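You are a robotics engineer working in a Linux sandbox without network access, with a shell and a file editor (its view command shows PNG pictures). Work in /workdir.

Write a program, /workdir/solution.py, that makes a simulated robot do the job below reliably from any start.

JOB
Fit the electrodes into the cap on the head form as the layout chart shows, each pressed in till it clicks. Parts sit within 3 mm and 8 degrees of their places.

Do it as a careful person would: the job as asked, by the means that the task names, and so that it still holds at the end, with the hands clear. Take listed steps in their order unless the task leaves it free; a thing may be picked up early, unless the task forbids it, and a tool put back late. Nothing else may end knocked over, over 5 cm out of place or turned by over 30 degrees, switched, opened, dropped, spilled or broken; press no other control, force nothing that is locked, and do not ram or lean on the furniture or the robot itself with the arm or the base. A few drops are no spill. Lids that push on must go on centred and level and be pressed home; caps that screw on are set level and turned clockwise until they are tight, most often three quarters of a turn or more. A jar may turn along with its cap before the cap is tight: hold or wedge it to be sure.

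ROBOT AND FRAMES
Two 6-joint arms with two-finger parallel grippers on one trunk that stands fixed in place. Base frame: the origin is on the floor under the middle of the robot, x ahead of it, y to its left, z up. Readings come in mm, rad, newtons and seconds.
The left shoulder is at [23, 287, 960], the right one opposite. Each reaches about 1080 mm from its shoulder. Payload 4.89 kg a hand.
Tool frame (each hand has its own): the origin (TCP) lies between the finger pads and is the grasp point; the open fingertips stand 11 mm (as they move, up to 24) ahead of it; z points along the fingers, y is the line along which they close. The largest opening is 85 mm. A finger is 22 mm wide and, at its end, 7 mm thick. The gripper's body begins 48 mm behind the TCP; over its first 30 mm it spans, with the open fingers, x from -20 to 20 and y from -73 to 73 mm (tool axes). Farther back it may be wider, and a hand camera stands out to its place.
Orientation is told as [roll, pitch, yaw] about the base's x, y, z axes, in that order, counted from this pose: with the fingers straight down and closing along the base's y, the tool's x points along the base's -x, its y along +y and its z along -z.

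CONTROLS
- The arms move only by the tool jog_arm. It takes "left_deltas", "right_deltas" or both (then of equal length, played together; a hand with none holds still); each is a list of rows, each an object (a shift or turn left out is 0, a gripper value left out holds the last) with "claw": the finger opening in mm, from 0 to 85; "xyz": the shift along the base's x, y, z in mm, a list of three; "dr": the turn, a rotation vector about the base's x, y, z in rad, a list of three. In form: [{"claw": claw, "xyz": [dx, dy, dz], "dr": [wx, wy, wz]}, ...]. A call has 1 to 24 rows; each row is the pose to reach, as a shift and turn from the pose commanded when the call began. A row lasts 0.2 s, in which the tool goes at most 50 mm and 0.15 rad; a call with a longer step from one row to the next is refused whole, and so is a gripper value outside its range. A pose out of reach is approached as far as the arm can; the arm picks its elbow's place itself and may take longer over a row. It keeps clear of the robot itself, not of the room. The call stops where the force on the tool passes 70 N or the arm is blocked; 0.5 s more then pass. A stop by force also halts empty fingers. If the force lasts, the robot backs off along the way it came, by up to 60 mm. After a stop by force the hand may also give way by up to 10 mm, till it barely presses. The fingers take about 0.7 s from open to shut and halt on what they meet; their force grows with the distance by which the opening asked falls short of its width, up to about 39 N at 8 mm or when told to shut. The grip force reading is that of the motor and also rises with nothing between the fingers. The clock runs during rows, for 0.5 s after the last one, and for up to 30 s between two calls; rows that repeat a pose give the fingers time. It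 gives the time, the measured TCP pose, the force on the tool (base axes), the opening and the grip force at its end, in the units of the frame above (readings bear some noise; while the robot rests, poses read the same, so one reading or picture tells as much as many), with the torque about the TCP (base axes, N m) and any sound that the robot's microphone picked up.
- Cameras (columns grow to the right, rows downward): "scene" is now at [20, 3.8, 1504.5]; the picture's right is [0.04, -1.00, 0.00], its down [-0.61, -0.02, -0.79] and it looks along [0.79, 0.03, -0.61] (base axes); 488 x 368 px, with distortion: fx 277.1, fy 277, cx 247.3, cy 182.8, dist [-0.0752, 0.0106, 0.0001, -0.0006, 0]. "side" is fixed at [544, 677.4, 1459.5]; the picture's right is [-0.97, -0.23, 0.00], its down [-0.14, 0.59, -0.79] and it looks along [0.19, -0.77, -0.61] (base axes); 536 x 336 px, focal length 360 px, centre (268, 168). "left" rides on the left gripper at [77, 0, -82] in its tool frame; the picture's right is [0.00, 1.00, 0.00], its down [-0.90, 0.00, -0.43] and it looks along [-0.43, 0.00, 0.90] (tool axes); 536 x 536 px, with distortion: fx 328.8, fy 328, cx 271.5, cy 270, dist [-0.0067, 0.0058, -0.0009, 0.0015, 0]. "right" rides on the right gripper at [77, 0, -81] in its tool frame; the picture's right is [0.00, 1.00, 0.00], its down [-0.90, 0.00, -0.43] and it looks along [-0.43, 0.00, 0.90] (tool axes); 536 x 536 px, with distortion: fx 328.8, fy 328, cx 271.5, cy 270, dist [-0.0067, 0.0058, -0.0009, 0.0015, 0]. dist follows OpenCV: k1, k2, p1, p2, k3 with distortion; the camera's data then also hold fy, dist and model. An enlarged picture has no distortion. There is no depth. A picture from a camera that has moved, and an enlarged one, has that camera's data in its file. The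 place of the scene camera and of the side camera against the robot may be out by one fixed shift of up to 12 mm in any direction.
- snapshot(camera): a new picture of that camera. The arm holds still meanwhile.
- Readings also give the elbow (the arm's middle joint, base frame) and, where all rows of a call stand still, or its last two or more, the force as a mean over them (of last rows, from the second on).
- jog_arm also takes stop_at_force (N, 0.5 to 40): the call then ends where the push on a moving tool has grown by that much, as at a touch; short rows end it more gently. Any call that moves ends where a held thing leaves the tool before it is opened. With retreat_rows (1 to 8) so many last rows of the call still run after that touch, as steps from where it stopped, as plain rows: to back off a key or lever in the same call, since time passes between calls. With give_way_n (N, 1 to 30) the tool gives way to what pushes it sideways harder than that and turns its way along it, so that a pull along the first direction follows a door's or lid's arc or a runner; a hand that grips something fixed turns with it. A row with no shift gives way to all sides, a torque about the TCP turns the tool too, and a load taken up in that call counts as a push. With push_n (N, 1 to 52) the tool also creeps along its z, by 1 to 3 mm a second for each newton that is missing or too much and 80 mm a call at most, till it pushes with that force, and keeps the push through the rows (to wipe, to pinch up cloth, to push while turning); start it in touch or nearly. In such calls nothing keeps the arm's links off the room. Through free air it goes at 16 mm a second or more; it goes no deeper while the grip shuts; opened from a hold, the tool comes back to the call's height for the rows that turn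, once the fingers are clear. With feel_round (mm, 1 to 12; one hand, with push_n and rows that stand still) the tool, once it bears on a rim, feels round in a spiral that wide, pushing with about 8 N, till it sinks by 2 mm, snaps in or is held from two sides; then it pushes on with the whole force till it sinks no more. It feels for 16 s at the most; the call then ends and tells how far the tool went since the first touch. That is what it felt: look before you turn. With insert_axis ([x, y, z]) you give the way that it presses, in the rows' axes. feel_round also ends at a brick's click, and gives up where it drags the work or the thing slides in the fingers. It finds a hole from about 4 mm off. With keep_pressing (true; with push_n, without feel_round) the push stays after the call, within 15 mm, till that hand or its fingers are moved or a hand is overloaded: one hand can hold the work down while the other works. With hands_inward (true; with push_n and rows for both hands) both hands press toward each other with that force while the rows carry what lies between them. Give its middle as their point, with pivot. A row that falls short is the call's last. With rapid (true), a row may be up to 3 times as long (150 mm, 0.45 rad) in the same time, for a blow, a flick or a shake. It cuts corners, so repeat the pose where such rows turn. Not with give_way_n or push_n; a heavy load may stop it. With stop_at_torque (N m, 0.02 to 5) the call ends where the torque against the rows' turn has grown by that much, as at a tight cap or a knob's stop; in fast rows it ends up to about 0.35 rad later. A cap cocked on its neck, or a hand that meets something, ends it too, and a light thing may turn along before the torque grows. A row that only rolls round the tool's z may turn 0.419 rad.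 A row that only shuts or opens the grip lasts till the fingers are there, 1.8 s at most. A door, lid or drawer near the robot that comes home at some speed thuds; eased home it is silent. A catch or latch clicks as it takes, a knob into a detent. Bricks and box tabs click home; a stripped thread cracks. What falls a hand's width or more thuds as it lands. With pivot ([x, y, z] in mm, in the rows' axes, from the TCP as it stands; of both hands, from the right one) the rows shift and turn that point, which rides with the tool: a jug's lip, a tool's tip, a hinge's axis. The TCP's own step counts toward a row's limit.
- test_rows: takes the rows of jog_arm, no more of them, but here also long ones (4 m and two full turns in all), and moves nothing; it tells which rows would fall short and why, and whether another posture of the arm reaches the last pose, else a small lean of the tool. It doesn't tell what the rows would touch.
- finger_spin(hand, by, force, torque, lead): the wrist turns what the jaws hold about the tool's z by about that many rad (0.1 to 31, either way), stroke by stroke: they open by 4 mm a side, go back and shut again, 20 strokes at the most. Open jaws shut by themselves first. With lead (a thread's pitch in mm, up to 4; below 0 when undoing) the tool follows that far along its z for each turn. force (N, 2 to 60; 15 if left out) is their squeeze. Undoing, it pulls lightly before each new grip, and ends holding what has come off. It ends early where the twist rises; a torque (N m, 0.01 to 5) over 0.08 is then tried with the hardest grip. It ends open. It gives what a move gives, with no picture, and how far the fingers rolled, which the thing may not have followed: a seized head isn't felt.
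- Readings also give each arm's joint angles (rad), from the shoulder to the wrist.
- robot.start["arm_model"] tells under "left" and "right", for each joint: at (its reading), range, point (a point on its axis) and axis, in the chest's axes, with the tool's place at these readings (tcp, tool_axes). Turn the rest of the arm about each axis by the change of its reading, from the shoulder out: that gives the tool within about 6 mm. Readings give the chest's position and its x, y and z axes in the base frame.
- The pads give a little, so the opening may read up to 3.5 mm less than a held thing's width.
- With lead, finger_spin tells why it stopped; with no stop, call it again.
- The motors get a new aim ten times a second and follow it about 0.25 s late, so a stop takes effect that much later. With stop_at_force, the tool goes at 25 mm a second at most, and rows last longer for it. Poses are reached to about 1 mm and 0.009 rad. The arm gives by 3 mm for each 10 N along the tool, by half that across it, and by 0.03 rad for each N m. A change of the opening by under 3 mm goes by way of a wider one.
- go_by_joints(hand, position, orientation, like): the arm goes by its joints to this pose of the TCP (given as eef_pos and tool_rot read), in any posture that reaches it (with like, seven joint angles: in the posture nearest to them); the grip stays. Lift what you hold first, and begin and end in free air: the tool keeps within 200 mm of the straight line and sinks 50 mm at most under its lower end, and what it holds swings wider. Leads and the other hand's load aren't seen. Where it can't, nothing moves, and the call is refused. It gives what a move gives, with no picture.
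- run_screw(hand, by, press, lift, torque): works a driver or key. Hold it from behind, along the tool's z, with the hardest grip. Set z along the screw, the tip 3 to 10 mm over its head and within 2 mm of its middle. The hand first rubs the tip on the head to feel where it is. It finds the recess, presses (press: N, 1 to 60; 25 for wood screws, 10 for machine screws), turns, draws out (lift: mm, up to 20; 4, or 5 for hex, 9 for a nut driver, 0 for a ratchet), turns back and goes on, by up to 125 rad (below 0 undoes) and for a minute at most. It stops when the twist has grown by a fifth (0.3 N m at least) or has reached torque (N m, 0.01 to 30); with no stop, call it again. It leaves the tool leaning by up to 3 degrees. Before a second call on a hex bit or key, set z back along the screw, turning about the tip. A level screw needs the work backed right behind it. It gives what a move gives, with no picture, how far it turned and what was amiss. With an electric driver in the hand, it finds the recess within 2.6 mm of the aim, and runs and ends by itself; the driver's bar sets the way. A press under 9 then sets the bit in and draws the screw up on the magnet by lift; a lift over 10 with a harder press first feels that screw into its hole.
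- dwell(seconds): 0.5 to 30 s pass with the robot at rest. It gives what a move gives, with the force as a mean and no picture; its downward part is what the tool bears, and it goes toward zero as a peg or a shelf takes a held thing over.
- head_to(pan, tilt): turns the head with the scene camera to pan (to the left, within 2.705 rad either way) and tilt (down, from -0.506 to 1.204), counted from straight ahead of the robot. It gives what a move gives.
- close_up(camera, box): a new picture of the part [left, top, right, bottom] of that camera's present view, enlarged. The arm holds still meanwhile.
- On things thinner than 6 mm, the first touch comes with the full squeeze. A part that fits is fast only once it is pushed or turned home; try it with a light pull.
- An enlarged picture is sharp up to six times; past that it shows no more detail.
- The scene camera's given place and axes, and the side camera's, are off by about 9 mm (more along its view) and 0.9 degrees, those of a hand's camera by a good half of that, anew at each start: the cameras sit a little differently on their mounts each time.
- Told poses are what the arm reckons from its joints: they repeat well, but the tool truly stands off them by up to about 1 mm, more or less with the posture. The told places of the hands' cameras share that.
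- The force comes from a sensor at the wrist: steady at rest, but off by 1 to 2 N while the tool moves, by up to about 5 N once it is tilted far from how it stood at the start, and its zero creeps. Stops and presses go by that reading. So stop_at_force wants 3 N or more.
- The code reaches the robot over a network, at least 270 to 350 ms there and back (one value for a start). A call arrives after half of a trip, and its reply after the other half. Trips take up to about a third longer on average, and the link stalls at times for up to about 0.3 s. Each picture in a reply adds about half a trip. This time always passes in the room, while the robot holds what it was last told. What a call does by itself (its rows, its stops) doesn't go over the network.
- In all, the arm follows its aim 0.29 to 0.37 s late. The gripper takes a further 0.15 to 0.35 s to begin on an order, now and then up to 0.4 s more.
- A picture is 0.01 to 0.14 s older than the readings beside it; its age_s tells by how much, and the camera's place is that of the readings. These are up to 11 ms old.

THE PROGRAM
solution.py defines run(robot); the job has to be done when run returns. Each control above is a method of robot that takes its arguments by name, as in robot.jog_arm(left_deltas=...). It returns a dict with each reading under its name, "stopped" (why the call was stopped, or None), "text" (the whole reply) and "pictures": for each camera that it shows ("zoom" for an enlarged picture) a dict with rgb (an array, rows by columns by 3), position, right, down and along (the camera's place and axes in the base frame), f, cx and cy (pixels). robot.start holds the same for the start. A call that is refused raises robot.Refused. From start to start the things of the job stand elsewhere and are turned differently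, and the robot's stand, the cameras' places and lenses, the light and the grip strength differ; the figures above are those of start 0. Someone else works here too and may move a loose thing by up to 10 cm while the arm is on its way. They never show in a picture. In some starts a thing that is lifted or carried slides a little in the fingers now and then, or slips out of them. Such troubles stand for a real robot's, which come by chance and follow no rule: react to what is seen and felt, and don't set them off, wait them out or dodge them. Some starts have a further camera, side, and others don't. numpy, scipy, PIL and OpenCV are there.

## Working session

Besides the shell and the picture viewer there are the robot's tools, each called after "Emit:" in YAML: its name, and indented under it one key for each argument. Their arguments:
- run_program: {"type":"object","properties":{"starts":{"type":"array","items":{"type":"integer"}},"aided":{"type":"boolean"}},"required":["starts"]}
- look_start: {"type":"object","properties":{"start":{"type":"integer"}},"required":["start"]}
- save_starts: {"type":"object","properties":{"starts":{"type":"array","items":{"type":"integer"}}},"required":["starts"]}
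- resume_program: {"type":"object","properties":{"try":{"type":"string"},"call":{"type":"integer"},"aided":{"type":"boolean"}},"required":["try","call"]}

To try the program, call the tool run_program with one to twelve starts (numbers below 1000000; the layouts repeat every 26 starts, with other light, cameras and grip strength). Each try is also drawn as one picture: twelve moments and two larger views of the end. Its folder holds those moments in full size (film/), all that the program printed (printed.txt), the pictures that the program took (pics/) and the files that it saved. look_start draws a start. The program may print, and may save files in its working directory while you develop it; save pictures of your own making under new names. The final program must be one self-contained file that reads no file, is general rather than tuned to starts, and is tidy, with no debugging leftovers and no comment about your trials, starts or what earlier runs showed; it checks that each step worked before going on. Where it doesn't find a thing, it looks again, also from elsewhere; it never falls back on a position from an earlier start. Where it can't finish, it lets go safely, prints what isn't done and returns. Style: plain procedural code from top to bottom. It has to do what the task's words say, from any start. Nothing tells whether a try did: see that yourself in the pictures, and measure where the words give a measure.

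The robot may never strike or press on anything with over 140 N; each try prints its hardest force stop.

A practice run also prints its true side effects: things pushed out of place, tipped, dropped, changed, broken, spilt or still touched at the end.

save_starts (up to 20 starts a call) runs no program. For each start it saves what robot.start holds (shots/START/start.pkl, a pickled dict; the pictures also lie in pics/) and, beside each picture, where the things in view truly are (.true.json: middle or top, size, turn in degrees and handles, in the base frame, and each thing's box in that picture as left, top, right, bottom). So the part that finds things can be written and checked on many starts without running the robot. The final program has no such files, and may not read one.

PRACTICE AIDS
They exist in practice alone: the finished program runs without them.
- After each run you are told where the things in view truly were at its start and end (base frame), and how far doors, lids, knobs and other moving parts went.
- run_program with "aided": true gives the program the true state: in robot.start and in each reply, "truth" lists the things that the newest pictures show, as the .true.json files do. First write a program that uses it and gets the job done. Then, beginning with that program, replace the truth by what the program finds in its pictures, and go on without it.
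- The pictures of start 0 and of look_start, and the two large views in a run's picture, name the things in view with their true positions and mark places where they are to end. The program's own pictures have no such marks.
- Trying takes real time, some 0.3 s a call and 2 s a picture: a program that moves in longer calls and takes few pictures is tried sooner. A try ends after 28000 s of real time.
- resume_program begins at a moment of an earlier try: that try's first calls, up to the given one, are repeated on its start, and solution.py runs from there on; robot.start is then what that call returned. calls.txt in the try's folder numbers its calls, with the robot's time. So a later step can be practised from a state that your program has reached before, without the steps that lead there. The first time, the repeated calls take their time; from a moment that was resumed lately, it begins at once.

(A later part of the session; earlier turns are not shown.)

View /workdir/shots/17/pics/000_scene.png

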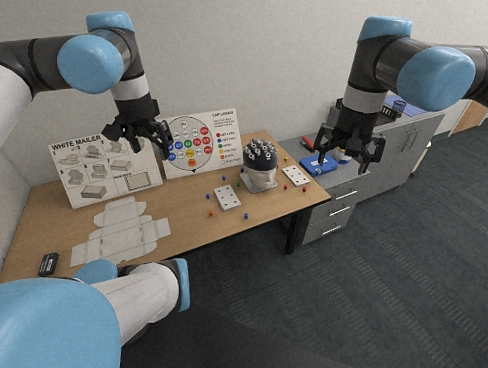

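```bash
cd /workdir && wc -l src/*.py && cat src/a_model.py
```

```text
  383 src/a_model.py
  620 src/b_see.py
  125 src/c_plan.py
  324 src/d_act.py
   32 src/dbg.py
 1484 total
"""Fit the coloured electrodes into the cap on the head form, as the layout chart shows.

The head form and the chart are found with the scene camera. Each hand's camera is then
calibrated on the cap's holders, the chart is read and the table is searched. One by one the
electrodes are inspected, gripped, measured in the fingers and pressed in till they click.
One that lies, or that no hand can take straight to its holder, is first stood on a free spot.

Lengths are in mm, angles in rad and forces in N. A pose is (position, rotation matrix) in the
base frame. All that is known about the room is kept in one dict, `world`.
"""
import cv2
import numpy as np
from scipy.ndimage import distance_transform_edt, map_coordinates
from scipy.optimize import least_squares, minimize
from scipy.sparse.csgraph import dijkstra
from scipy.spatial.transform import Rotation

# ---------------------------------------------------------------- dimensions

AHEAD, LEFT, UP = np.eye(3)
SIDE = {"left": 1, "right": -1}
FINGERS_DOWN = np.diag([-1.0, 1.0, -1.0])
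UPPER_ARM, FOREARM, WRIST_ASIDE, WRIST_LINK, TOOL_LENGTH = 425.0, 392.0, 134.0, 100.0, 242.0
MAX_STRETCH = 810.0
POSTURE_SCALE = np.array([800.0, 1.0, 1.0, 300.0, 300.0, 150.0])
PAD_HALF_WIDTH, PAD_TIP, OPEN, WIDE_OPEN = 11.0, 23.8, 29.0, 40.0
GIVE_ALONG, GIVE_ACROSS = 0.3, 0.15
CAMERA_PLACE = np.array([77.0, 0.0, -81.55])
CAMERA_AXES = Rotation.from_euler("YZ", [-0.4448, np.pi / 2]).as_matrix()

# An electrode is told by the middle of its coloured body and its axis, from the pin to the top.
BODY_RADIUS, BODY_HALF, PIN_RADIUS, PIN_LENGTH = 8.5, 9.0, 4.5, 9.0
BODY_PROFILE = ((9.0, 7.4), (7.8, 8.5), (-8.2, 8.5), (-9.0, 7.7))
DIRECTIONS = np.array([(np.cos(angle), np.sin(angle)) for angle in np.arange(32) * np.pi / 16])

# The head's frame: origin on the middle holder, x away from the face. Sites are (row, column).
NOMINAL_TABLE, HEAD_HEIGHT, RACK_HEIGHT = 720.0, 231.9, 15.0
CAP = (np.array([0.0, 0.0, -77.7]), np.array([93.5, 74.5, 66.0]))
FACE = (np.array([-6.0, 0.0, -120.0]), np.array([94.0, 76.0, 100.0]))
FOOT_PLATE = np.array([82.0, 77.0])
RIM_RADIUS, BORE_RADIUS, CHAMFER, HOLDER_LENGTH = 9.82, 5.15, 1.2, 12.0
QUARTER = {(0, 0): (0.0, 0.0, 0.0, 0.0, 0.0, 1.0),
           (1, 0): (38.5, 0.0, -5.3, 0.274, 0.0, 0.962),
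           (2, 0): (72.2, 0.0, -20.9, 0.566, 0.0, 0.824),
           (0, 1): (0.0, 35.6, -7.0, 0.0, 0.386, 0.922),
           (1, 1): (37.4, 34.9, -12.2, 0.273, 0.387, 0.881),
           (0, 2): (0.0, 65.3, -26.8, 0.0, 0.728, 0.686),
           (1, 2): (34.2, 63.9, -31.8, 0.259, 0.724, 0.640)}
SITES = [(-2, 0)] + [(row, col) for row in (-1, 0, 1) for col in (2, 1, 0, -1, -2)] + [(2, 0)]
NAMES = "Fz FC4 FC2 FCz FC1 FC3 C4 C2 Cz C1 C3 CP4 CP2 CPz CP1 CP3 Pz".split()
HOLDERS, NORMALS = np.hsplit(np.array(
    [np.multiply(QUARTER[abs(row), abs(col)], [np.sign(row), np.sign(col), 1] * 2)
     for row, col in SITES]), 2)

# The chart's frame: origin on its middle disc, x up the leaning board, z out of its face.
CHART_LEAN, CHART_HEIGHT = 0.51, 140.5
CHART_PITCH = np.array([49.8, 47.2])
CHART_LOW, CHART_HIGH = np.array([-159.0, -277.0]), np.array([141.0, 143.0])
DISCS = np.c_[SITES * CHART_PITCH, np.zeros(len(SITES))]

# Hue from, hue to, least and most saturation, in a picture balanced on the table's wood.
WOOD_TINT = np.array([1.26, 1.0, 0.70])
COLOURS = {"red": (-15, 11, 0.48, 1), "orange": (11, 26, 0.62, 1), "yellow": (33, 60, 0.59, 1),
           "green": (70, 165, 0.28, 1), "blue": (200, 245, 0.40, 1)}
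WOOD = (22, 38, 0.27, 0.59)

# The table is mapped in square cells, from a corner at the robot's right.
MAP_CORNER, MAP_CELL, MAP_SHAPE = np.array([200.0, -900.0]), 2.0, (500, 900)


# ---------------------------------------------------------------- geometry

def norm(vectors):
    return np.linalg.norm(vectors, axis=-1)


def unit(vectors):
    return vectors / np.maximum(norm(vectors), 1e-9)[..., None]


def turn(rotation_vectors):
    return Rotation.from_rotvec(rotation_vectors).as_matrix()


def turn_between(start, end):
    """The shortest turn that takes one direction to another."""
    normal = np.cross(start, end)
    return turn(unit(normal) * np.arctan2(norm(normal), (start * end).sum(-1))[..., None])


def to_base(pose, points):
    return pose[0] + points @ pose[1].T


def to_local(pose, points):
    return (points - pose[0]) @ pose[1]


def round_about(axis, count):
    """Evenly spread unit vectors at right angles to an axis."""
    first = unit(np.cross(axis, LEFT if abs(axis[1]) < 0.9 else AHEAD))
    angles = np.arange(count)[:, None] * 2 * np.pi / count
    return first * np.cos(angles) + np.cross(axis, first) * np.sin(angles)


def rest_height(axis):
    """How high an electrode's centre is above its lowest point."""
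    level = norm(axis[:2])
    return max(BODY_HALF * abs(axis[2]) + BODY_RADIUS * level, (BODY_HALF + PIN_LENGTH) * axis[2] + PIN_RADIUS * level)


def ellipsoid_distance(points, ellipsoid):
    scaled = (points - ellipsoid[0]) / ellipsoid[1]
    return norm(scaled) * (norm(scaled) - 1) / np.maximum(norm(scaled / ellipsoid[1]), 1e-9)


def box_distance(points, low, high):
    outside = np.maximum(np.subtract(low, points), np.subtract(points, high))
    return norm(np.maximum(outside, 0)) + np.minimum(outside.max(-1), 0)


# ---------------------------------------------------------------- the arm's reach and clearance
# A posture is the arm's heading, its wrist's place out and up from the shoulder, and the
# tool's pitch, lean and spin. Straight lines between postures stay within reach.

def other_hand(hand):
    return "left" if hand == "right" else "right"


def shoulder(hand):
    return np.array([60.0, 420.0 * SIDE[hand], 960.0])


def to_postures(hand, positions, rotations):
    rotations = np.reshape(rotations, (-1, 3, 3))
    wrist = positions - TOOL_LENGTH * rotations[:, :, 2] - shoulder(hand)
    radius = np.maximum(norm(wrist[:, :2]), WRIST_ASIDE + 1)
    heading = np.arctan2(wrist[:, 1], wrist[:, 0]) + np.arcsin(SIDE[hand] * WRIST_ASIDE / radius)
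    local = turn(-heading[:, None] * UP) @ rotations @ FINGERS_DOWN
    pitch = -np.arctan2(local[:, 0, 2], local[:, 2, 2])
    lean = -np.arcsin(np.clip(local[:, 1, 2], -1, 1))
    spin = np.arctan2(local[:, 1, 0], local[:, 1, 1])
    out = np.sqrt(radius ** 2 - WRIST_ASIDE ** 2) - WRIST_LINK * np.cos(pitch)
    return np.c_[heading, out, wrist[:, 2] - WRIST_LINK * np.sin(pitch), pitch, lean, spin]


def from_postures(hand, postures):
    """The tool's positions and rotations, and points along the forearm and wrist."""
    heading, out, up, pitch, lean, spin = postures.T[:, :, None]
    outward = np.cos(heading) * AHEAD + np.sin(heading) * LEFT
    inward = SIDE[hand] * np.cross(outward, UP)
    first = shoulder(hand) + out * outward + up * UP
    second = first + WRIST_ASIDE * inward
    third = second + WRIST_LINK * (np.cos(pitch) * outward + np.sin(pitch) * UP)
    stretch = np.hypot(out, up)
    cosine = (FOREARM ** 2 + stretch ** 2 - UPPER_ARM ** 2) / (2 * FOREARM * stretch)
    slope = np.arctan2(up, out) - np.arccos(np.clip(cosine, -1, 1))
    to_elbow = -np.cos(slope) * outward - np.sin(slope) * UP
    rotations = (turn(heading * UP) @ turn(-pitch * LEFT) @ turn(lean * AHEAD)
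                 @ turn(spin * UP) @ FINGERS_DOWN)
    links = [first + to_elbow * length for length in range(45, 330, 55)]
    links += [first + inward * length for length in (-18, 30, 80)]
    links += [second + (third - second) * part for part in (-0.15, 0.25, 0.65)]
    links += [third + rotations[:, :, 2] * length for length in (-18, 15)]
    return third + TOOL_LENGTH * rotations[:, :, 2], rotations, np.stack(links, 1)


def strain(postures):
    """A cost for coming near the arm's limits; infinite beyond them."""
    heading, out, up, pitch, lean, spin = postures.T
    stretch = np.hypot(out, up)
    allowed = ((stretch < MAX_STRETCH) & (out > 200) & (abs(heading) < 1.5) & (pitch > -0.95)
               & (pitch < 1.25) & (abs(lean) < 1.15) & (abs(spin) < 2.85))
    cost = np.maximum(stretch - 770, 0) / 40 + 0.3 * (pitch ** 2 + lean ** 2) + 0.04 * spin ** 2
    return np.where(allowed, cost, np.inf)


def tool_spheres(opening):
    """Spheres (x, y, z, radius) in the tool's frame round the gripper and its camera."""
    tip = PAD_TIP - 13 * (opening / 85) ** 2.3
    finger = [(x, 3.5, z, 4.5) for x in (-7.5, 0, 7.5) for z in (-3.5, -10, -18)]
    finger += [(-3, 8, -14, 7), (3, 8, -14, 7), (0, 9, -25, 11), (0, 12, -36, 14),
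               (-9, 8, -46, 13), (9, 8, -46, 13), (0, 22, -52, 16)]
    spheres = [(x, side * (opening / 2 + y), tip + z, radius)
               for side in (-1, 1) for x, y, z, radius in finger]
    spheres += [(0, y, z, 25) for y in (-50, 50) for z in (-65, -92)]
    spheres += [(0, 0, -85, 44), (0, 0, -120, 48), (0, 0, -160, 50), (0, 0, -200, 54),
                (-30, 0, -112, 28), (82, 0, -93, 36), (52, 0, -115, 32)]
    return np.array(spheres, float)


def body_spheres(hand, postures, opening, held=None):
    positions, rotations, links = from_postures(hand, postures)
    spheres = tool_spheres(opening)
    if held is not None:
        spheres = np.vstack([spheres, np.r_[held["centre"] - 5 * held["axis"], 15]])
    centres = positions[:, None] + spheres[:, :3] @ rotations.transpose(0, 2, 1)
    return np.concatenate([centres, links], 1), np.r_[spheres[:, 3], [50] * links.shape[1]]


def map_cells(points):
    cells = np.rint((points[..., :2] - MAP_CORNER) / MAP_CELL).astype(int)
    return tuple(np.clip(cells[..., i], 0, MAP_SHAPE[i] - 1) for i in (0, 1))


def head_distance(world, points):
    """The distance from the head form with its nose and foot plate, without the holders."""
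    local = to_local(world["head"], points)
    return np.min([ellipsoid_distance(local, CAP), ellipsoid_distance(local, FACE),
                   norm(local - [-96, 0, -135]) - 22,
                   box_distance(local, [*-FOOT_PLATE, -240], [*FOOT_PLATE, -224])], 0)


def chart_distance(world, points):
    """The distance from the chart, the boards in line with it and the wall behind."""
    if world["chart"] is None:
        return np.full(points.shape[:-1], np.inf)
    local = to_local(world["chart"], points)
    board = box_distance(local, [-400, CHART_LOW[1], -400], [CHART_HIGH[0], CHART_HIGH[1] + 500, 0])
    return np.minimum(board, 170 - (points - world["chart"][0]) @ world["head"][1][:, 0])


def holder_balls(world, ignore_site=None):
    """Spheres (centre, radius) round the holders and the electrodes fitted in them."""
    return [(to_base(world["head"], HOLDERS[site] + lift * NORMALS[site]), 11.5)
            for site in range(len(SITES)) if site != ignore_site
            for lift in ([-7, 9] if site in world["fitted"] else [-7])]


def parked(world, hand):
    """The posture in which an arm waits: up and to its own side, clear of the head form."""
    bearing = 0 if world["head"] is None else np.arctan2(world["head"][0][1], world["head"][0][0])
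    heading = SIDE[hand] * np.clip(0.45 + 1.6 * SIDE[hand] * bearing, 0.45, 1.0)
    return np.array([heading, 250, 480, 0, 0, -heading])


def clearance(world, hand, postures, opening, held=None, ignore_site=None, ignore_place=None):
    """For each posture: the arm's least distance from any thing, and from the table top."""
    centres, radii = body_spheres(hand, postures, opening, held)
    height = centres[..., 2] - world["table"]
    distance = np.hypot(world["room"][map_cells(centres)], np.maximum(height - RACK_HEIGHT, 0))
    idle = body_spheres(other_hand(hand), parked(world, other_hand(hand))[None], OPEN)
    balls = [(centre, radius + 70) for centre, radius in zip(idle[0][0], idle[1]) if radius > 30]
    balls += [(one["centre"], 13) for one in world["loose"]
              if ignore_place is None or norm(one["centre"] - ignore_place) > 15]
    if world["head"] is not None:
        distance = np.min([distance, head_distance(world, centres),
                           chart_distance(world, centres) - 6], 0)
        balls += holder_balls(world, ignore_site)
    for centre, radius in balls:
        distance = np.minimum(distance, norm(centres - centre) - radius)
    return (distance - radii).min(1), (height - radii).min(1)


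def sample_line(start, end):
    """Postures along a straight line, no part of the arm moving much over 12 mm a step."""
    return np.linspace(start, end, int(norm((end - start) * POSTURE_SCALE) / 12) + 2)


def strew_corners(hand, ends, count):
    """Postures that a path may pass through: behind, above and all round its ends and middle."""
    positions, rotations, _ = from_postures(hand, ends)
    corners = [to_postures(hand, positions - back * rotations[:, :, 2], rotations) for back in (30, 80)]
    anchors = np.vstack([ends, ends.mean(0)])
    corners += [anchors + [0, -draw, lift, 0, 0, 0] for lift in (50, 120, 220) for draw in (0, 70, 160)]
    random = np.random.default_rng(count)
    steps = random.normal(size=(count, 6)) + [0, -0.5, 1, 0, 0, 0]
    corners.append(anchors[np.arange(count) % 3] + steps * random.uniform(10, 110, (count, 1)) / POSTURE_SCALE)
    corners = np.vstack(corners)
    return corners[np.isfinite(strain(corners))]


def plan_path(world, hand, goal):
    """A short, clear path to a posture, and the clearance along it; None if there is none."""
    ends = np.array([to_postures(hand, *world["pose"][hand])[0], goal])

    def gaps(postures):
        return np.minimum(*clearance(world, hand, postures, world["opening"][hand], world["held"][hand]))

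    def clear(postures):
        needed = at_ends - 2 + norm((postures[:, None] - ends) * POSTURE_SCALE) / 16
        return gaps(postures) > np.minimum(needed.min(1), 20)

    at_ends = gaps(ends)
    for count in (0, 120, 400):
        corners = strew_corners(hand, ends, count)
        corners = np.vstack([ends, corners[clear(corners)]])
        lengths = norm((corners[:, None] - corners) * POSTURE_SCALE)
        lengths = 40 + lengths + count * (lengths / 100) ** 2
        for _ in range(200):
            toward_goal = dijkstra(lengths, indices=1, return_predecessors=True)[1]
            if toward_goal[0] < 0:
                break
            path, here = [], 0
            while here != 1:
                onward = toward_goal[here]
                path.append(sample_line(corners[here], corners[onward]))
                if not clear(path[-1]).all():
                    lengths[here, onward] = lengths[onward, here] = np.inf
                    break
                here = onward
            else:
                return np.vstack(path), gaps(np.vstack(path))
    return None


# ---------------------------------------------------------------- moving

def read_pose(reading, hand):
    turned = Rotation.from_euler("xyz", reading[f"{hand}_tool_rot"]).as_matrix()
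    return np.array(reading[f"{hand}_eef_pos"], float), turned @ FINGERS_DOWN


def follow(world, hand, poses, opening=None, **options):
    """Take the tool through poses, a row each. False if it was stopped or fell short."""
    for first in range(0, len(poses), 20):
        chunk = poses[first:first + 20]
        position, rotation = world["pose"][hand]
        rows = [{"xyz": (place - position).tolist(),
                 "dr": Rotation.from_matrix(turned @ rotation.T).as_rotvec().tolist()}
                for place, turned in chunk]
        if opening is not None:
            rows[0]["claw"] = world["opening"][hand] = float(opening)
        reading = world["robot"].jog_arm(**{f"{hand}_deltas": rows}, **options)
        world["reading"] = reading
        heard = str(reading.get("heard"))
        world["clicks"] += heard.count("snap") - heard.count("pop")
        if reading["stopped"] or "out of reach" in reading["text"]:
            world["pose"][hand] = read_pose(reading, hand)
            return False
        world["pose"][hand] = chunk[-1]
    return True


def move_straight(world, hand, position, rotation, step=25.0, rest=1, **options):
    start, turned = world["pose"][hand]
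    swing = Rotation.from_matrix(rotation @ turned.T).as_rotvec()
    count = int(max(norm(position - start) / step, norm(swing) / 0.1)) + 1
    poses = [(start + (position - start) * part, turn(swing * part) @ turned)
             for part in np.arange(1, count + 1) / count]
    return follow(world, hand, poses + poses[-1:] * rest, **options)


def shift(world, hand, offset, **options):
    position, rotation = world["pose"][hand]
    return move_straight(world, hand, position + offset, rotation, **options)


def set_fingers(world, hand, opening):
    follow(world, hand, [world["pose"][hand]] * 3, opening)
    world["opening"][hand] = max(opening, world["reading"][f"{hand}_grip_width"])


def travel(world, hand, goal):
    """Go to a posture, slowly where room is scant. False if there is no way or it was stopped."""
    planned = plan_path(world, hand, goal)
    if planned is None:
        return False
    path, gaps = planned
    positions, rotations, _ = from_postures(hand, path)
    swings = Rotation.from_matrix(rotations[1:] @ rotations[:-1].transpose(0, 2, 1)).magnitude()
    rows = np.maximum(norm(np.diff(positions, axis=0)) / 38, swings / 0.125) / np.clip(gaps[1:] / 30, 0.25, 1)
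    rows = np.r_[0, np.cumsum(rows)]
    times = np.linspace(0, rows[-1], int(rows[-1]) + 2)[1:]
    postures = np.array([np.interp(times, rows, column) for column in path.T]).T
    poses = list(zip(*from_postures(hand, postures)[:2]))
    return follow(world, hand, poses + poses[-1:])


def park(world, hand):
    goal = parked(world, hand)
    if norm(world["pose"][hand][0] - from_postures(hand, goal[None])[0][0]) < 10:
        return True
    return travel(world, hand, goal)


def take_turn(world, hand):
    """Go by this hand's own measure of the room, and get the other hand out of its way."""
    world["active"] = hand
    if hand in world["head_for"]:
        world["head"] = world["head_for"][hand]
        world["table"] = world["head"][0][2] - HEAD_HEIGHT
    return park(world, other_hand(hand))
```

```bash
cd /workdir && cat src/c_plan.py
```

```text
# ---------------------------------------------------------------- planning
# A grip is an electrode's centre and axis in the tool's frame, with the fingers' opening before it.

def grip_at(tilt, centre, cost, opening=OPEN):
    return {"centre": np.array(centre, float), "axis": np.array([np.sin(tilt), 0, -np.cos(tilt)]),
            "cost": cost, "opening": opening}


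def top_grip(degrees, cover, opening=OPEN):
    """A grip from the top, with the electrode tilted between the pads and covered by so much."""
    tilt = np.radians(degrees)
    axis = np.array([np.sin(tilt), 0, -np.cos(tilt)])
    through = np.array([-6 * np.clip(2 * tilt, -1, 1), 0, PAD_TIP - 5])
    pad_reach = PAD_HALF_WIDTH * abs(np.sin(tilt)) + PAD_TIP * np.cos(tilt)
    centre = through - axis * (pad_reach - cover + BODY_HALF + through @ axis)
    return grip_at(tilt, centre, 1.5 * abs(tilt) + 0.2 * (14 - cover), opening)


FITTING_GRIPS = [top_grip(tilt, cover) for tilt in (0, 15, -15, 30, -30, 45, -45) for cover in (14, 10)]
ROUGH_GRIPS = [top_grip(tilt, cover, WIDE_OPEN) for tilt in (0, 15, -15, 30, -30, 40, -40, 55, -55)
               for cover in (15, 13)]
RAISING_GRIPS = [grip_at(np.pi / 3, (4.0, 0, 20.8), 2.0), grip_at(np.pi / 3, (5.0, 0, 22.5), 3.0)]
TOPPLING_GRIP = grip_at(-2 * np.pi / 3, (-3.0, 0, 24.3), 2.0)
SHUT_FINGERS = grip_at(0.0, (0, 0, PAD_TIP + BODY_HALF), 0.0)


def seat(head, site):
    """The centre and axis of an electrode that is home in a holder."""
    return to_base(head, HOLDERS[site] + BODY_HALF * NORMALS[site]), head[1] @ NORMALS[site]


def way_in(position, rotation, normal=None):
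    """Three positions of the tool that lead down to the table, or along a holder's normal."""
    if normal is None:
        above = position + np.interp(-rotation[..., 2:, 2], (0.55, 0.7), (5, 18)) * UP
        return np.stack([above - 45 * rotation[..., 2], above, position], -2)
    return np.stack([position + lift * normal for lift in (32, 15, 0)], -2)


def way_costs(world, hand, ways, rotations, opening, site=None, place=None):
    """The cost of each way in; infinite where the arm can't reach or would touch something."""
    postures = to_postures(hand, ways.reshape(-1, 3), np.repeat(rotations, 3, 0))
    costs = strain(postures).reshape(-1, 3).max(1)
    usable = np.isfinite(costs)
    if usable.any():
        things, table = (gaps.reshape(-1, 3).min(1) for gaps in clearance(
            world, hand, postures[np.repeat(usable, 3)], opening, None, site, place))
        costs[usable] += np.where((things > 0.5) & (table > 0), 3 * np.exp(-np.maximum(things, 0) / 4), np.inf)
    return costs


def approaches(world, hand, grips, centre, axis, site=None):
    """For each grip, the cost and the tool's rotation of the best way in to an electrode's pose."""
    sideways = round_about(axis, 36)
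    frames = np.stack([np.cross(sideways, axis), sideways, np.broadcast_to(axis, sideways.shape)], 2)
    rotations = np.array([frames @ np.array([np.cross(LEFT, grip["axis"]), LEFT, grip["axis"]]) for grip in grips])
    positions = np.array([centre - turned @ grip["centre"] for turned, grip in zip(rotations, grips)])
    ways = way_in(positions, rotations, None if site is None else axis)
    costs = way_costs(world, hand, ways, rotations.reshape(-1, 3, 3), grips[0]["opening"], site, centre)
    costs = costs.reshape(len(grips), -1)
    return costs.min(1), rotations[np.arange(len(grips)), costs.argmin(1)]


def open_sites(world, colour=None):
    return [site for site, wanted in world["layout"].items()
            if wanted and site not in world["fitted"] and colour in (None, wanted)]


def holder_costs(world, colour):
    """For each hand and open holder of a colour, the cost of going there with each fitting grip."""
    return {(hand, site): approaches(world, hand, FITTING_GRIPS, *seat(head, site), site)[0]
            for hand, head in world["head_for"].items() for site in open_sites(world, colour)}


def cheapest(plans):
    return min((plan for plan in plans if np.isfinite(plan["cost"])), key=lambda plan: plan["cost"], default=None)


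def plan_fitting(world, centre, axis, to_holders):
    """The best way to take a standing electrode straight to a holder, or None."""
    picks = {hand: approaches(world, hand, FITTING_GRIPS, centre, axis) for hand in world["head_for"]}
    return cheapest({"cost": pick + fit + grip["cost"] + 0.4 * (hand != world["active"]), "hand": hand,
                     "grip": grip, "rotation": rotation, "site": site}
                    for (hand, site), fits in to_holders.items()
                    for grip, pick, rotation, fit in zip(FITTING_GRIPS, *picks[hand], fits))


def free_spots(world, near):
    """Places on the table with room for an electrode and the fingers, the best first."""
    spots = table_points(world, 500, 45)
    room = np.min([world["room"][map_cells(spots)], head_distance(world, spots + 130 * UP) - 35,
                   chart_distance(world, spots) - 35]
                  + [norm(spots[:, :2] - one["centre"][:2]) - 15 for one in world["loose"]], 0)
    spots, room = spots[room > 35], room[room > 35]
    return spots[np.argsort(norm(spots - near) + norm(spots - [600, 0, near[2]]) - 4 * np.minimum(room, 80))][:25]


def plan_transfer(world, centre, axis, grips, new_axes, height, to_holders=None):
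    """A way to set an electrode down on a free spot, from where it can go on to a holder; or None."""
    picks = [{"cost": cost + grip["cost"], "hand": hand, "grip": grip, "rotation": rotation}
             for hand in world["head_for"]
             for grip, cost, rotation in zip(grips, *approaches(world, hand, grips, centre, axis))
             if np.isfinite(cost)]
    for spot in free_spots(world, centre) + height * UP if picks else []:
        plan = cheapest({**pick, "rest": (spot, new_axis), "cost": pick["cost"]
                         + approaches(world, pick["hand"], [pick["grip"]], spot, new_axis)[0][0]}
                        for pick in picks for new_axis in new_axes)
        if plan and (to_holders is None or plan_fitting(world, spot, UP, to_holders)):
            return plan
    return None


def plan_move(world, one, to_holders, last_resort):
    """What to do with an electrode: fit it, stand it up, lay it down or just get it into the open."""
    centre, axis = one["centre"], one["axis"]
    plan = plan_fitting(world, centre, axis, to_holders) if axis[2] > 0.5 else None
    if plan is None and axis[2] > -0.5:
        plan = plan_transfer(world, centre, axis, FITTING_GRIPS + RAISING_GRIPS, [UP], rest_height(UP), to_holders)
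    if plan is None and axis[2] <= -0.5:
        plan = plan_transfer(world, centre, axis, [TOPPLING_GRIP], round_about(UP, 8), BODY_RADIUS)
    if plan is None and last_resort:
        plan = plan_transfer(world, centre, UP, ROUGH_GRIPS, [UP], rest_height(axis))
    return plan
```

```bash
cd /workdir && cat src/d_act.py
```

```text
# ---------------------------------------------------------------- handling

def force_on(world, hand):
    return np.array(world["reading"][f"{hand}_force"], float)


def holds(world, hand, grip):
    """Whether the shut fingers stand as far apart as an electrode in this grip would keep them."""
    return 14.0 < world["reading"][f"{hand}_grip_width"] < grip["opening"] - 9.5


def press(world, hand, direction, distance, force, zero):
    """Creep along a direction, yielding sideways, till a holder clicks or the push reaches a force."""
    clicks = world["clicks"]
    while distance > 0:
        load = force_on(world, hand) - zero
        push = -load @ direction
        note("press", distance, push, norm(load + push * direction))
        if push >= (min(force, 5) if world["clicks"] > clicks else force):
            break
        step = np.clip((force - push) * GIVE_ALONG, 1.0, 2.0)
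        aside = 0.7 * GIVE_ACROSS * (load + push * direction)
        distance -= step
        if not shift(world, hand, step * direction + aside / max(norm(aside), 1)):
            break


def ease_off(world, hand, zero):
    """Let the arm relax, so that it doesn't spring aside when the fingers open."""
    for _ in range(4):
        load, along = force_on(world, hand) - zero, world["pose"][hand][1][:, 2]
        if norm(load) < 2.0:
            break
        shift(world, hand, 0.8 * (GIVE_ACROSS * load + (GIVE_ALONG - GIVE_ACROSS) * (load @ along) * along))


def back_out(world, hand, normal=None):
    position, rotation = world["pose"][hand]
    far, middle, _ = way_in(position, rotation, normal)
    stops = ((position + middle) / 2, middle, (middle + far) / 2, far, far)
    return follow(world, hand, [(stop, rotation) for stop in stops])


def let_go(world, hand, grip, normal=None):
    """Open the fingers and leave by the way in."""
    set_fingers(world, hand, grip["opening"])
    world["held"][hand] = None
    back_out(world, hand, normal)


def go_before(world, hand, position, rotation, normal=None):
    """Travel to the far end of the way in to a pose."""
    return travel(world, hand, to_postures(hand, way_in(position, rotation, normal)[0], rotation)[0])


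def forget_table(world):
    """Something has moved: all of the table may have to be looked at again, the foot plate too."""
    plate = to_base(world["head"], round_about(UP, 12) * [68, 60, 0] - HEAD_HEIGHT * UP)
    world["unseen"] = [*plate, *table_points(world, 650, 50)]


def inspect(world, hand, one, tries):
    """Measure how an electrode rests, from above and if in doubt from a second side; or None."""
    distances = (210, 270, 340, 420)
    facing = unit(UP + 0.3 * min(tries, 1) * round_about(UP, 5)[2 * tries % 5])
    if not go_and_see(world, hand, one["centre"], distances, facing):
        return None
    scan_table(world, look(world, hand))
    alike = [new for new in world["loose"] if new["colour"] == one["colour"]]
    centre = min((new["centre"] for new in alike), key=lambda new: norm(new - one["centre"]), default=None)
    if centre is None or norm(centre - one["centre"]) > 30:
        forget_table(world)
        return None
    first = sight(look(world, hand, centre, 40), one["colour"], centre)
    pose = measure_standing(world, first) if first and not tries else None
    if first and not pose and go_and_see(world, hand, centre, distances, UP, [first["pose"][0]]):
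        second = sight(look(world, hand, centre, 40), one["colour"], centre)
        pose = second and measure_anyhow(world, [first, second])
    return pose and {"colour": one["colour"], "centre": pose[0], "axis": pose[1]}


def pick(world, one, plan):
    """Grip an electrode and lift it. False, with the fingers open and clear, if that fails."""
    hand, grip, rotation = plan["hand"], plan["grip"], plan["rotation"]
    position = one["centre"] - rotation @ grip["centre"]
    if not take_turn(world, hand):
        return False
    if world["opening"][hand] != grip["opening"]:
        set_fingers(world, hand, grip["opening"])
    if not go_before(world, hand, position, rotation):
        return False
    view = look(world, hand, one["centre"], 55)
    scan_table(world, view)
    seen = sight(view, one["colour"], one["centre"])
    note("before", seen and outline_errors(seen, one["centre"], one["axis"])[::8])
    if seen is None or np.median(abs(outline_errors(seen, one["centre"], one["axis"]))) > 1.5:
        scan_table(world, look(world, hand))
        forget_table(world)
        return False
    way = way_in(position, rotation)
    if not np.isfinite(way_costs(world, hand, way, rotation[None], grip["opening"], None, one["centre"])[0]):
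        return False
    if all(move_straight(world, hand, stop, rotation, step=step, stop_at_force=8)
           for stop, step in zip(way[1:], (5, 3))):
        tool = read_pose(world["reading"], hand)
        set_fingers(world, hand, 0)
        note("gripped", world["reading"][f"{hand}_grip_width"], force_on(world, hand), to_local(tool, one["centre"]) - grip["centre"])
        if holds(world, hand, grip):
            world["loose"] = [other for other in world["loose"] if norm(other["centre"] - one["centre"]) > 15]
            world["held"][hand] = {**grip, "colour": one["colour"],
                                   "centre": to_local(tool, one["centre"]) * [1, 0, 1],
                                   "axis": unit(rotation @ grip["axis"] @ tool[1] * [1, 0, 1])}
            back_out(world, hand)
            return True
    let_go(world, hand, grip)
    return False


def bring(world, hand, centre, axis, site=None):
    """Carry the held electrode before a place. False if there is no way or it was lost on it."""
    held = world["held"][hand]
    costs, rotations = approaches(world, hand, [held], centre, axis, site)
    position = centre - rotations[0] @ held["centre"]
    return (np.isfinite(costs[0]) and go_before(world, hand, position, rotations[0], None if site is None else axis)
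            and holds(world, hand, held))


def aligned(world, hand, centre, axis):
    """The tool's pose, turned as little as may be, that has the held electrode at a pose."""
    held, rotation = world["held"][hand], world["pose"][hand][1]
    rotation = turn_between(rotation @ held["axis"], axis) @ rotation
    return centre - rotation @ held["centre"], rotation


def set_down(world, hand, centre, axis):
    """Lower the held electrode till it touches the table, and let go. True if it is down."""
    held = world["held"][hand]
    if not bring(world, hand, centre, axis):
        return False
    position, rotation = aligned(world, hand, centre, axis)
    if not move_straight(world, hand, position + 18 * UP, rotation, step=12, rest=2):
        back_out(world, hand)
        return False
    zero = force_on(world, hand)
    if move_straight(world, hand, position + 3 * UP, rotation, step=2, stop_at_force=4):
        press(world, hand, -UP, 6, 1.5, zero)
    ease_off(world, hand, zero)
    let_go(world, hand, held)
    world["loose"].append({"colour": held["colour"], "centre": centre, "axis": UP})
    return True


def insert(world, hand, site):
    """Press the held electrode into a holder till it clicks, and let go. False if it didn't click."""
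    held, (centre, normal) = world["held"][hand], seat(world["head"], site)
    if not bring(world, hand, centre, normal, site):
        return False
    slide = measure_slide(world, hand)
    if norm(slide) > 0.7:
        held["centre"] = held["centre"] + slide
    if norm(slide) > 4:
        return False
    position, rotation = aligned(world, hand, centre, normal)
    zero, clicks = force_on(world, hand), world["clicks"]
    if move_straight(world, hand, position + 9 * normal, rotation, step=3, stop_at_force=6):
        press(world, hand, -normal, 17, 16, zero)
    if world["clicks"] <= clicks and holds(world, hand, held):
        ease_off(world, hand, zero)
        follow(world, hand, [world["pose"][hand]] * 3, push_n=16, feel_round=5, insert_axis=(-normal).tolist())
        note("feel", world["reading"]["text"].split("head pan")[-1])
        world["pose"][hand] = read_pose(world["reading"], hand)
    note("short", (read_pose(world["reading"], hand)[0] - position) @ normal, world["clicks"] - clicks)
    if world["clicks"] <= clicks:
        back_out(world, hand, normal)
        return False
    ease_off(world, hand, zero + 4 * normal)
    let_go(world, hand, held, normal)
    world["fitted"].append(site)
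    return True


def deliver(world, one, plan):
    """Take the held electrode where the plan says; failing that, back to where it came from."""
    hand, held = plan["hand"], world["held"][plan["hand"]]
    for attempt in range(5):
        if not holds(world, hand, held):
            note("LOST")
            world["held"][hand] = None
            set_fingers(world, hand, OPEN)
            forget_table(world)
            return False
        if attempt == 0:
            if insert(world, hand, plan["site"]) if "site" in plan else set_down(world, hand, *plan["rest"]):
                return True
        elif set_down(world, hand, one["centre"], plan["rotation"] @ plan["grip"]["axis"]):
            return False
    shift(world, hand, (world["table"] - world["pose"][hand][0][2]) * UP, step=5, stop_at_force=5)
    let_go(world, hand, held)
    forget_table(world)
    return False


def handle(world, one, tries):
    """Take one loose electrode a step further: into its holder, or to a better place."""
    to_holders = holder_costs(world, one["colour"])
    guess = plan_fitting(world, one["centre"], UP, to_holders)
    one = inspect(world, guess["hand"] if guess else hands_for(world, one["centre"])[0], one, tries)
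    plan = one and plan_move(world, one, to_holders, tries > 0)
    note("PLAN", one and one["colour"], plan and (plan["hand"], round(np.degrees(np.arctan2(plan["grip"]["axis"][0], -plan["grip"]["axis"][2]))), plan["grip"]["opening"], round(float(plan["cost"]), 1), NAMES[plan["site"]] if "site" in plan else plan["rest"][0].round().tolist()))
    return bool(plan) and pick(world, one, plan) and deliver(world, one, plan)


def press_home(world, site):
    """Press on a fitted electrode's top with shut fingers."""
    ways = [(*approaches(world, hand, [SHUT_FINGERS], *seat(head, site), site), hand)
            for hand, head in world["head_for"].items()]
    costs, rotations, hand = min(ways, key=lambda way: way[0][0])
    centre, normal = seat(world["head_for"][hand], site)
    position = centre - rotations[0] @ SHUT_FINGERS["centre"]
    if np.isfinite(costs[0]) and take_turn(world, hand) and go_before(world, hand, position, rotations[0], normal):
        set_fingers(world, hand, 0)
        zero = force_on(world, hand)
        move_straight(world, hand, position + 6 * normal, rotations[0], step=3, stop_at_force=5)
        press(world, hand, -normal, 14, 16, zero)
        back_out(world, hand, normal)
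        set_fingers(world, hand, OPEN)


def check_cap(world):
    """Look at the cap, and strike off any holder that doesn't show its electrode."""
    hand = world["active"]
    if not go_and_see(world, hand, world["head"][0] + 45 * UP, (250, 320)):
        return
    look(world, hand)
    view = look(world, hand, world["head"][0], 120)
    for site in list(world["fitted"]):
        centre, normal = seat(world["head"], site)
        spots = project(view, centre + 4 * normal + 5 * round_about(normal, 12))
        note("check", NAMES[site], sample(view["masks"][world["layout"][site]], spots).mean())
        if sample(view["masks"][world["layout"][site]], spots).mean() < 0.4:
            world["fitted"].remove(site)
            forget_table(world)


# ---------------------------------------------------------------- the job

def new_world(robot):
    cameras = ("scene", *SIDE)
    return {"robot": robot, "reading": robot.start, "clicks": 0, "active": "left",
            "pose": {hand: read_pose(robot.start, hand) for hand in SIDE},
            "opening": dict.fromkeys(SIDE, 85.0), "held": dict.fromkeys(SIDE),
            "mount": {camera: np.zeros(6) for camera in cameras},
            "gain": {camera: np.ones(3, np.float32) for camera in cameras}, "wide": {},
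            "table": NOMINAL_TABLE, "head": None, "head_for": {}, "chart": None,
            "free": np.zeros(MAP_SHAPE, bool), "room": np.zeros(MAP_SHAPE), "unseen": [],
            "layout": {}, "fitted": [], "loose": []}


def get_ready(world):
    """Find the head form, calibrate the hands and read the chart. Tells what is amiss, if anything."""
    for hand in SIDE:
        park(world, hand)
        set_fingers(world, hand, OPEN)
    if not find_head(world):
        return "the head form was not found"
    if not place_chart(world):
        return "the layout chart was not found"
    for hand in ("right", "left") * 2:
        if hand not in world["head_for"]:
            calibrate(world, hand)
    if not world["head_for"]:
        return "no hand could measure the cap's holders"
    if not read_chart(world):
        return "the layout chart could not be read"
    return None


def fit_all(world):
    """Handle the electrodes from left to right, those that have given trouble last; seek missing ones."""
    failures, searches = [], 0
    forget_table(world)
    for _ in range(150):
        if not open_sites(world):
            check_cap(world)
            if not open_sites(world):
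                break
        wanted = [one for one in world["loose"] if open_sites(world, one["colour"])]
        tries = [sum(norm(one["centre"] - place) < 20 for place in failures) for one in wanted]
        missing = any(len(open_sites(world, colour)) > sum(one["colour"] == colour for one in wanted)
                      for colour in COLOURS)
        if wanted and min(tries) < (2 if missing and world["unseen"] else 5):
            index = np.argmin([5000 * count - one["centre"][1] for count, one in zip(tries, wanted)])
            if not handle(world, wanted[index], tries[index]):
                failures.append(wanted[index]["centre"])
        elif world["unseen"]:
            search_table(world)
        elif searches < 1:
            searches += 1
            forget_table(world)
        else:
            break
    for site in world["fitted"][::-1]:
        if world["clicks"] < len(world["fitted"]):
            press_home(world, site)


def run(robot):
    world = new_world(robot)
    trouble = get_ready(world)
    if trouble is None:
        fit_all(world)
    for hand in SIDE:
        park(world, hand)
    if trouble:
        print(f"Not done: {trouble}.")
    for site in open_sites(world):
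        print(f"Not done: no {world['layout'][site]} electrode is in {NAMES[site]}.")
    silent = len(world["fitted"]) - world["clicks"]
    if silent > 0:
        print(f"Not sure: {silent} of the fitted electrodes were not heard to click.")
    elif not (trouble or open_sites(world)):
        print(f"All {len(world['fitted'])} electrodes are fitted and have clicked.")
```

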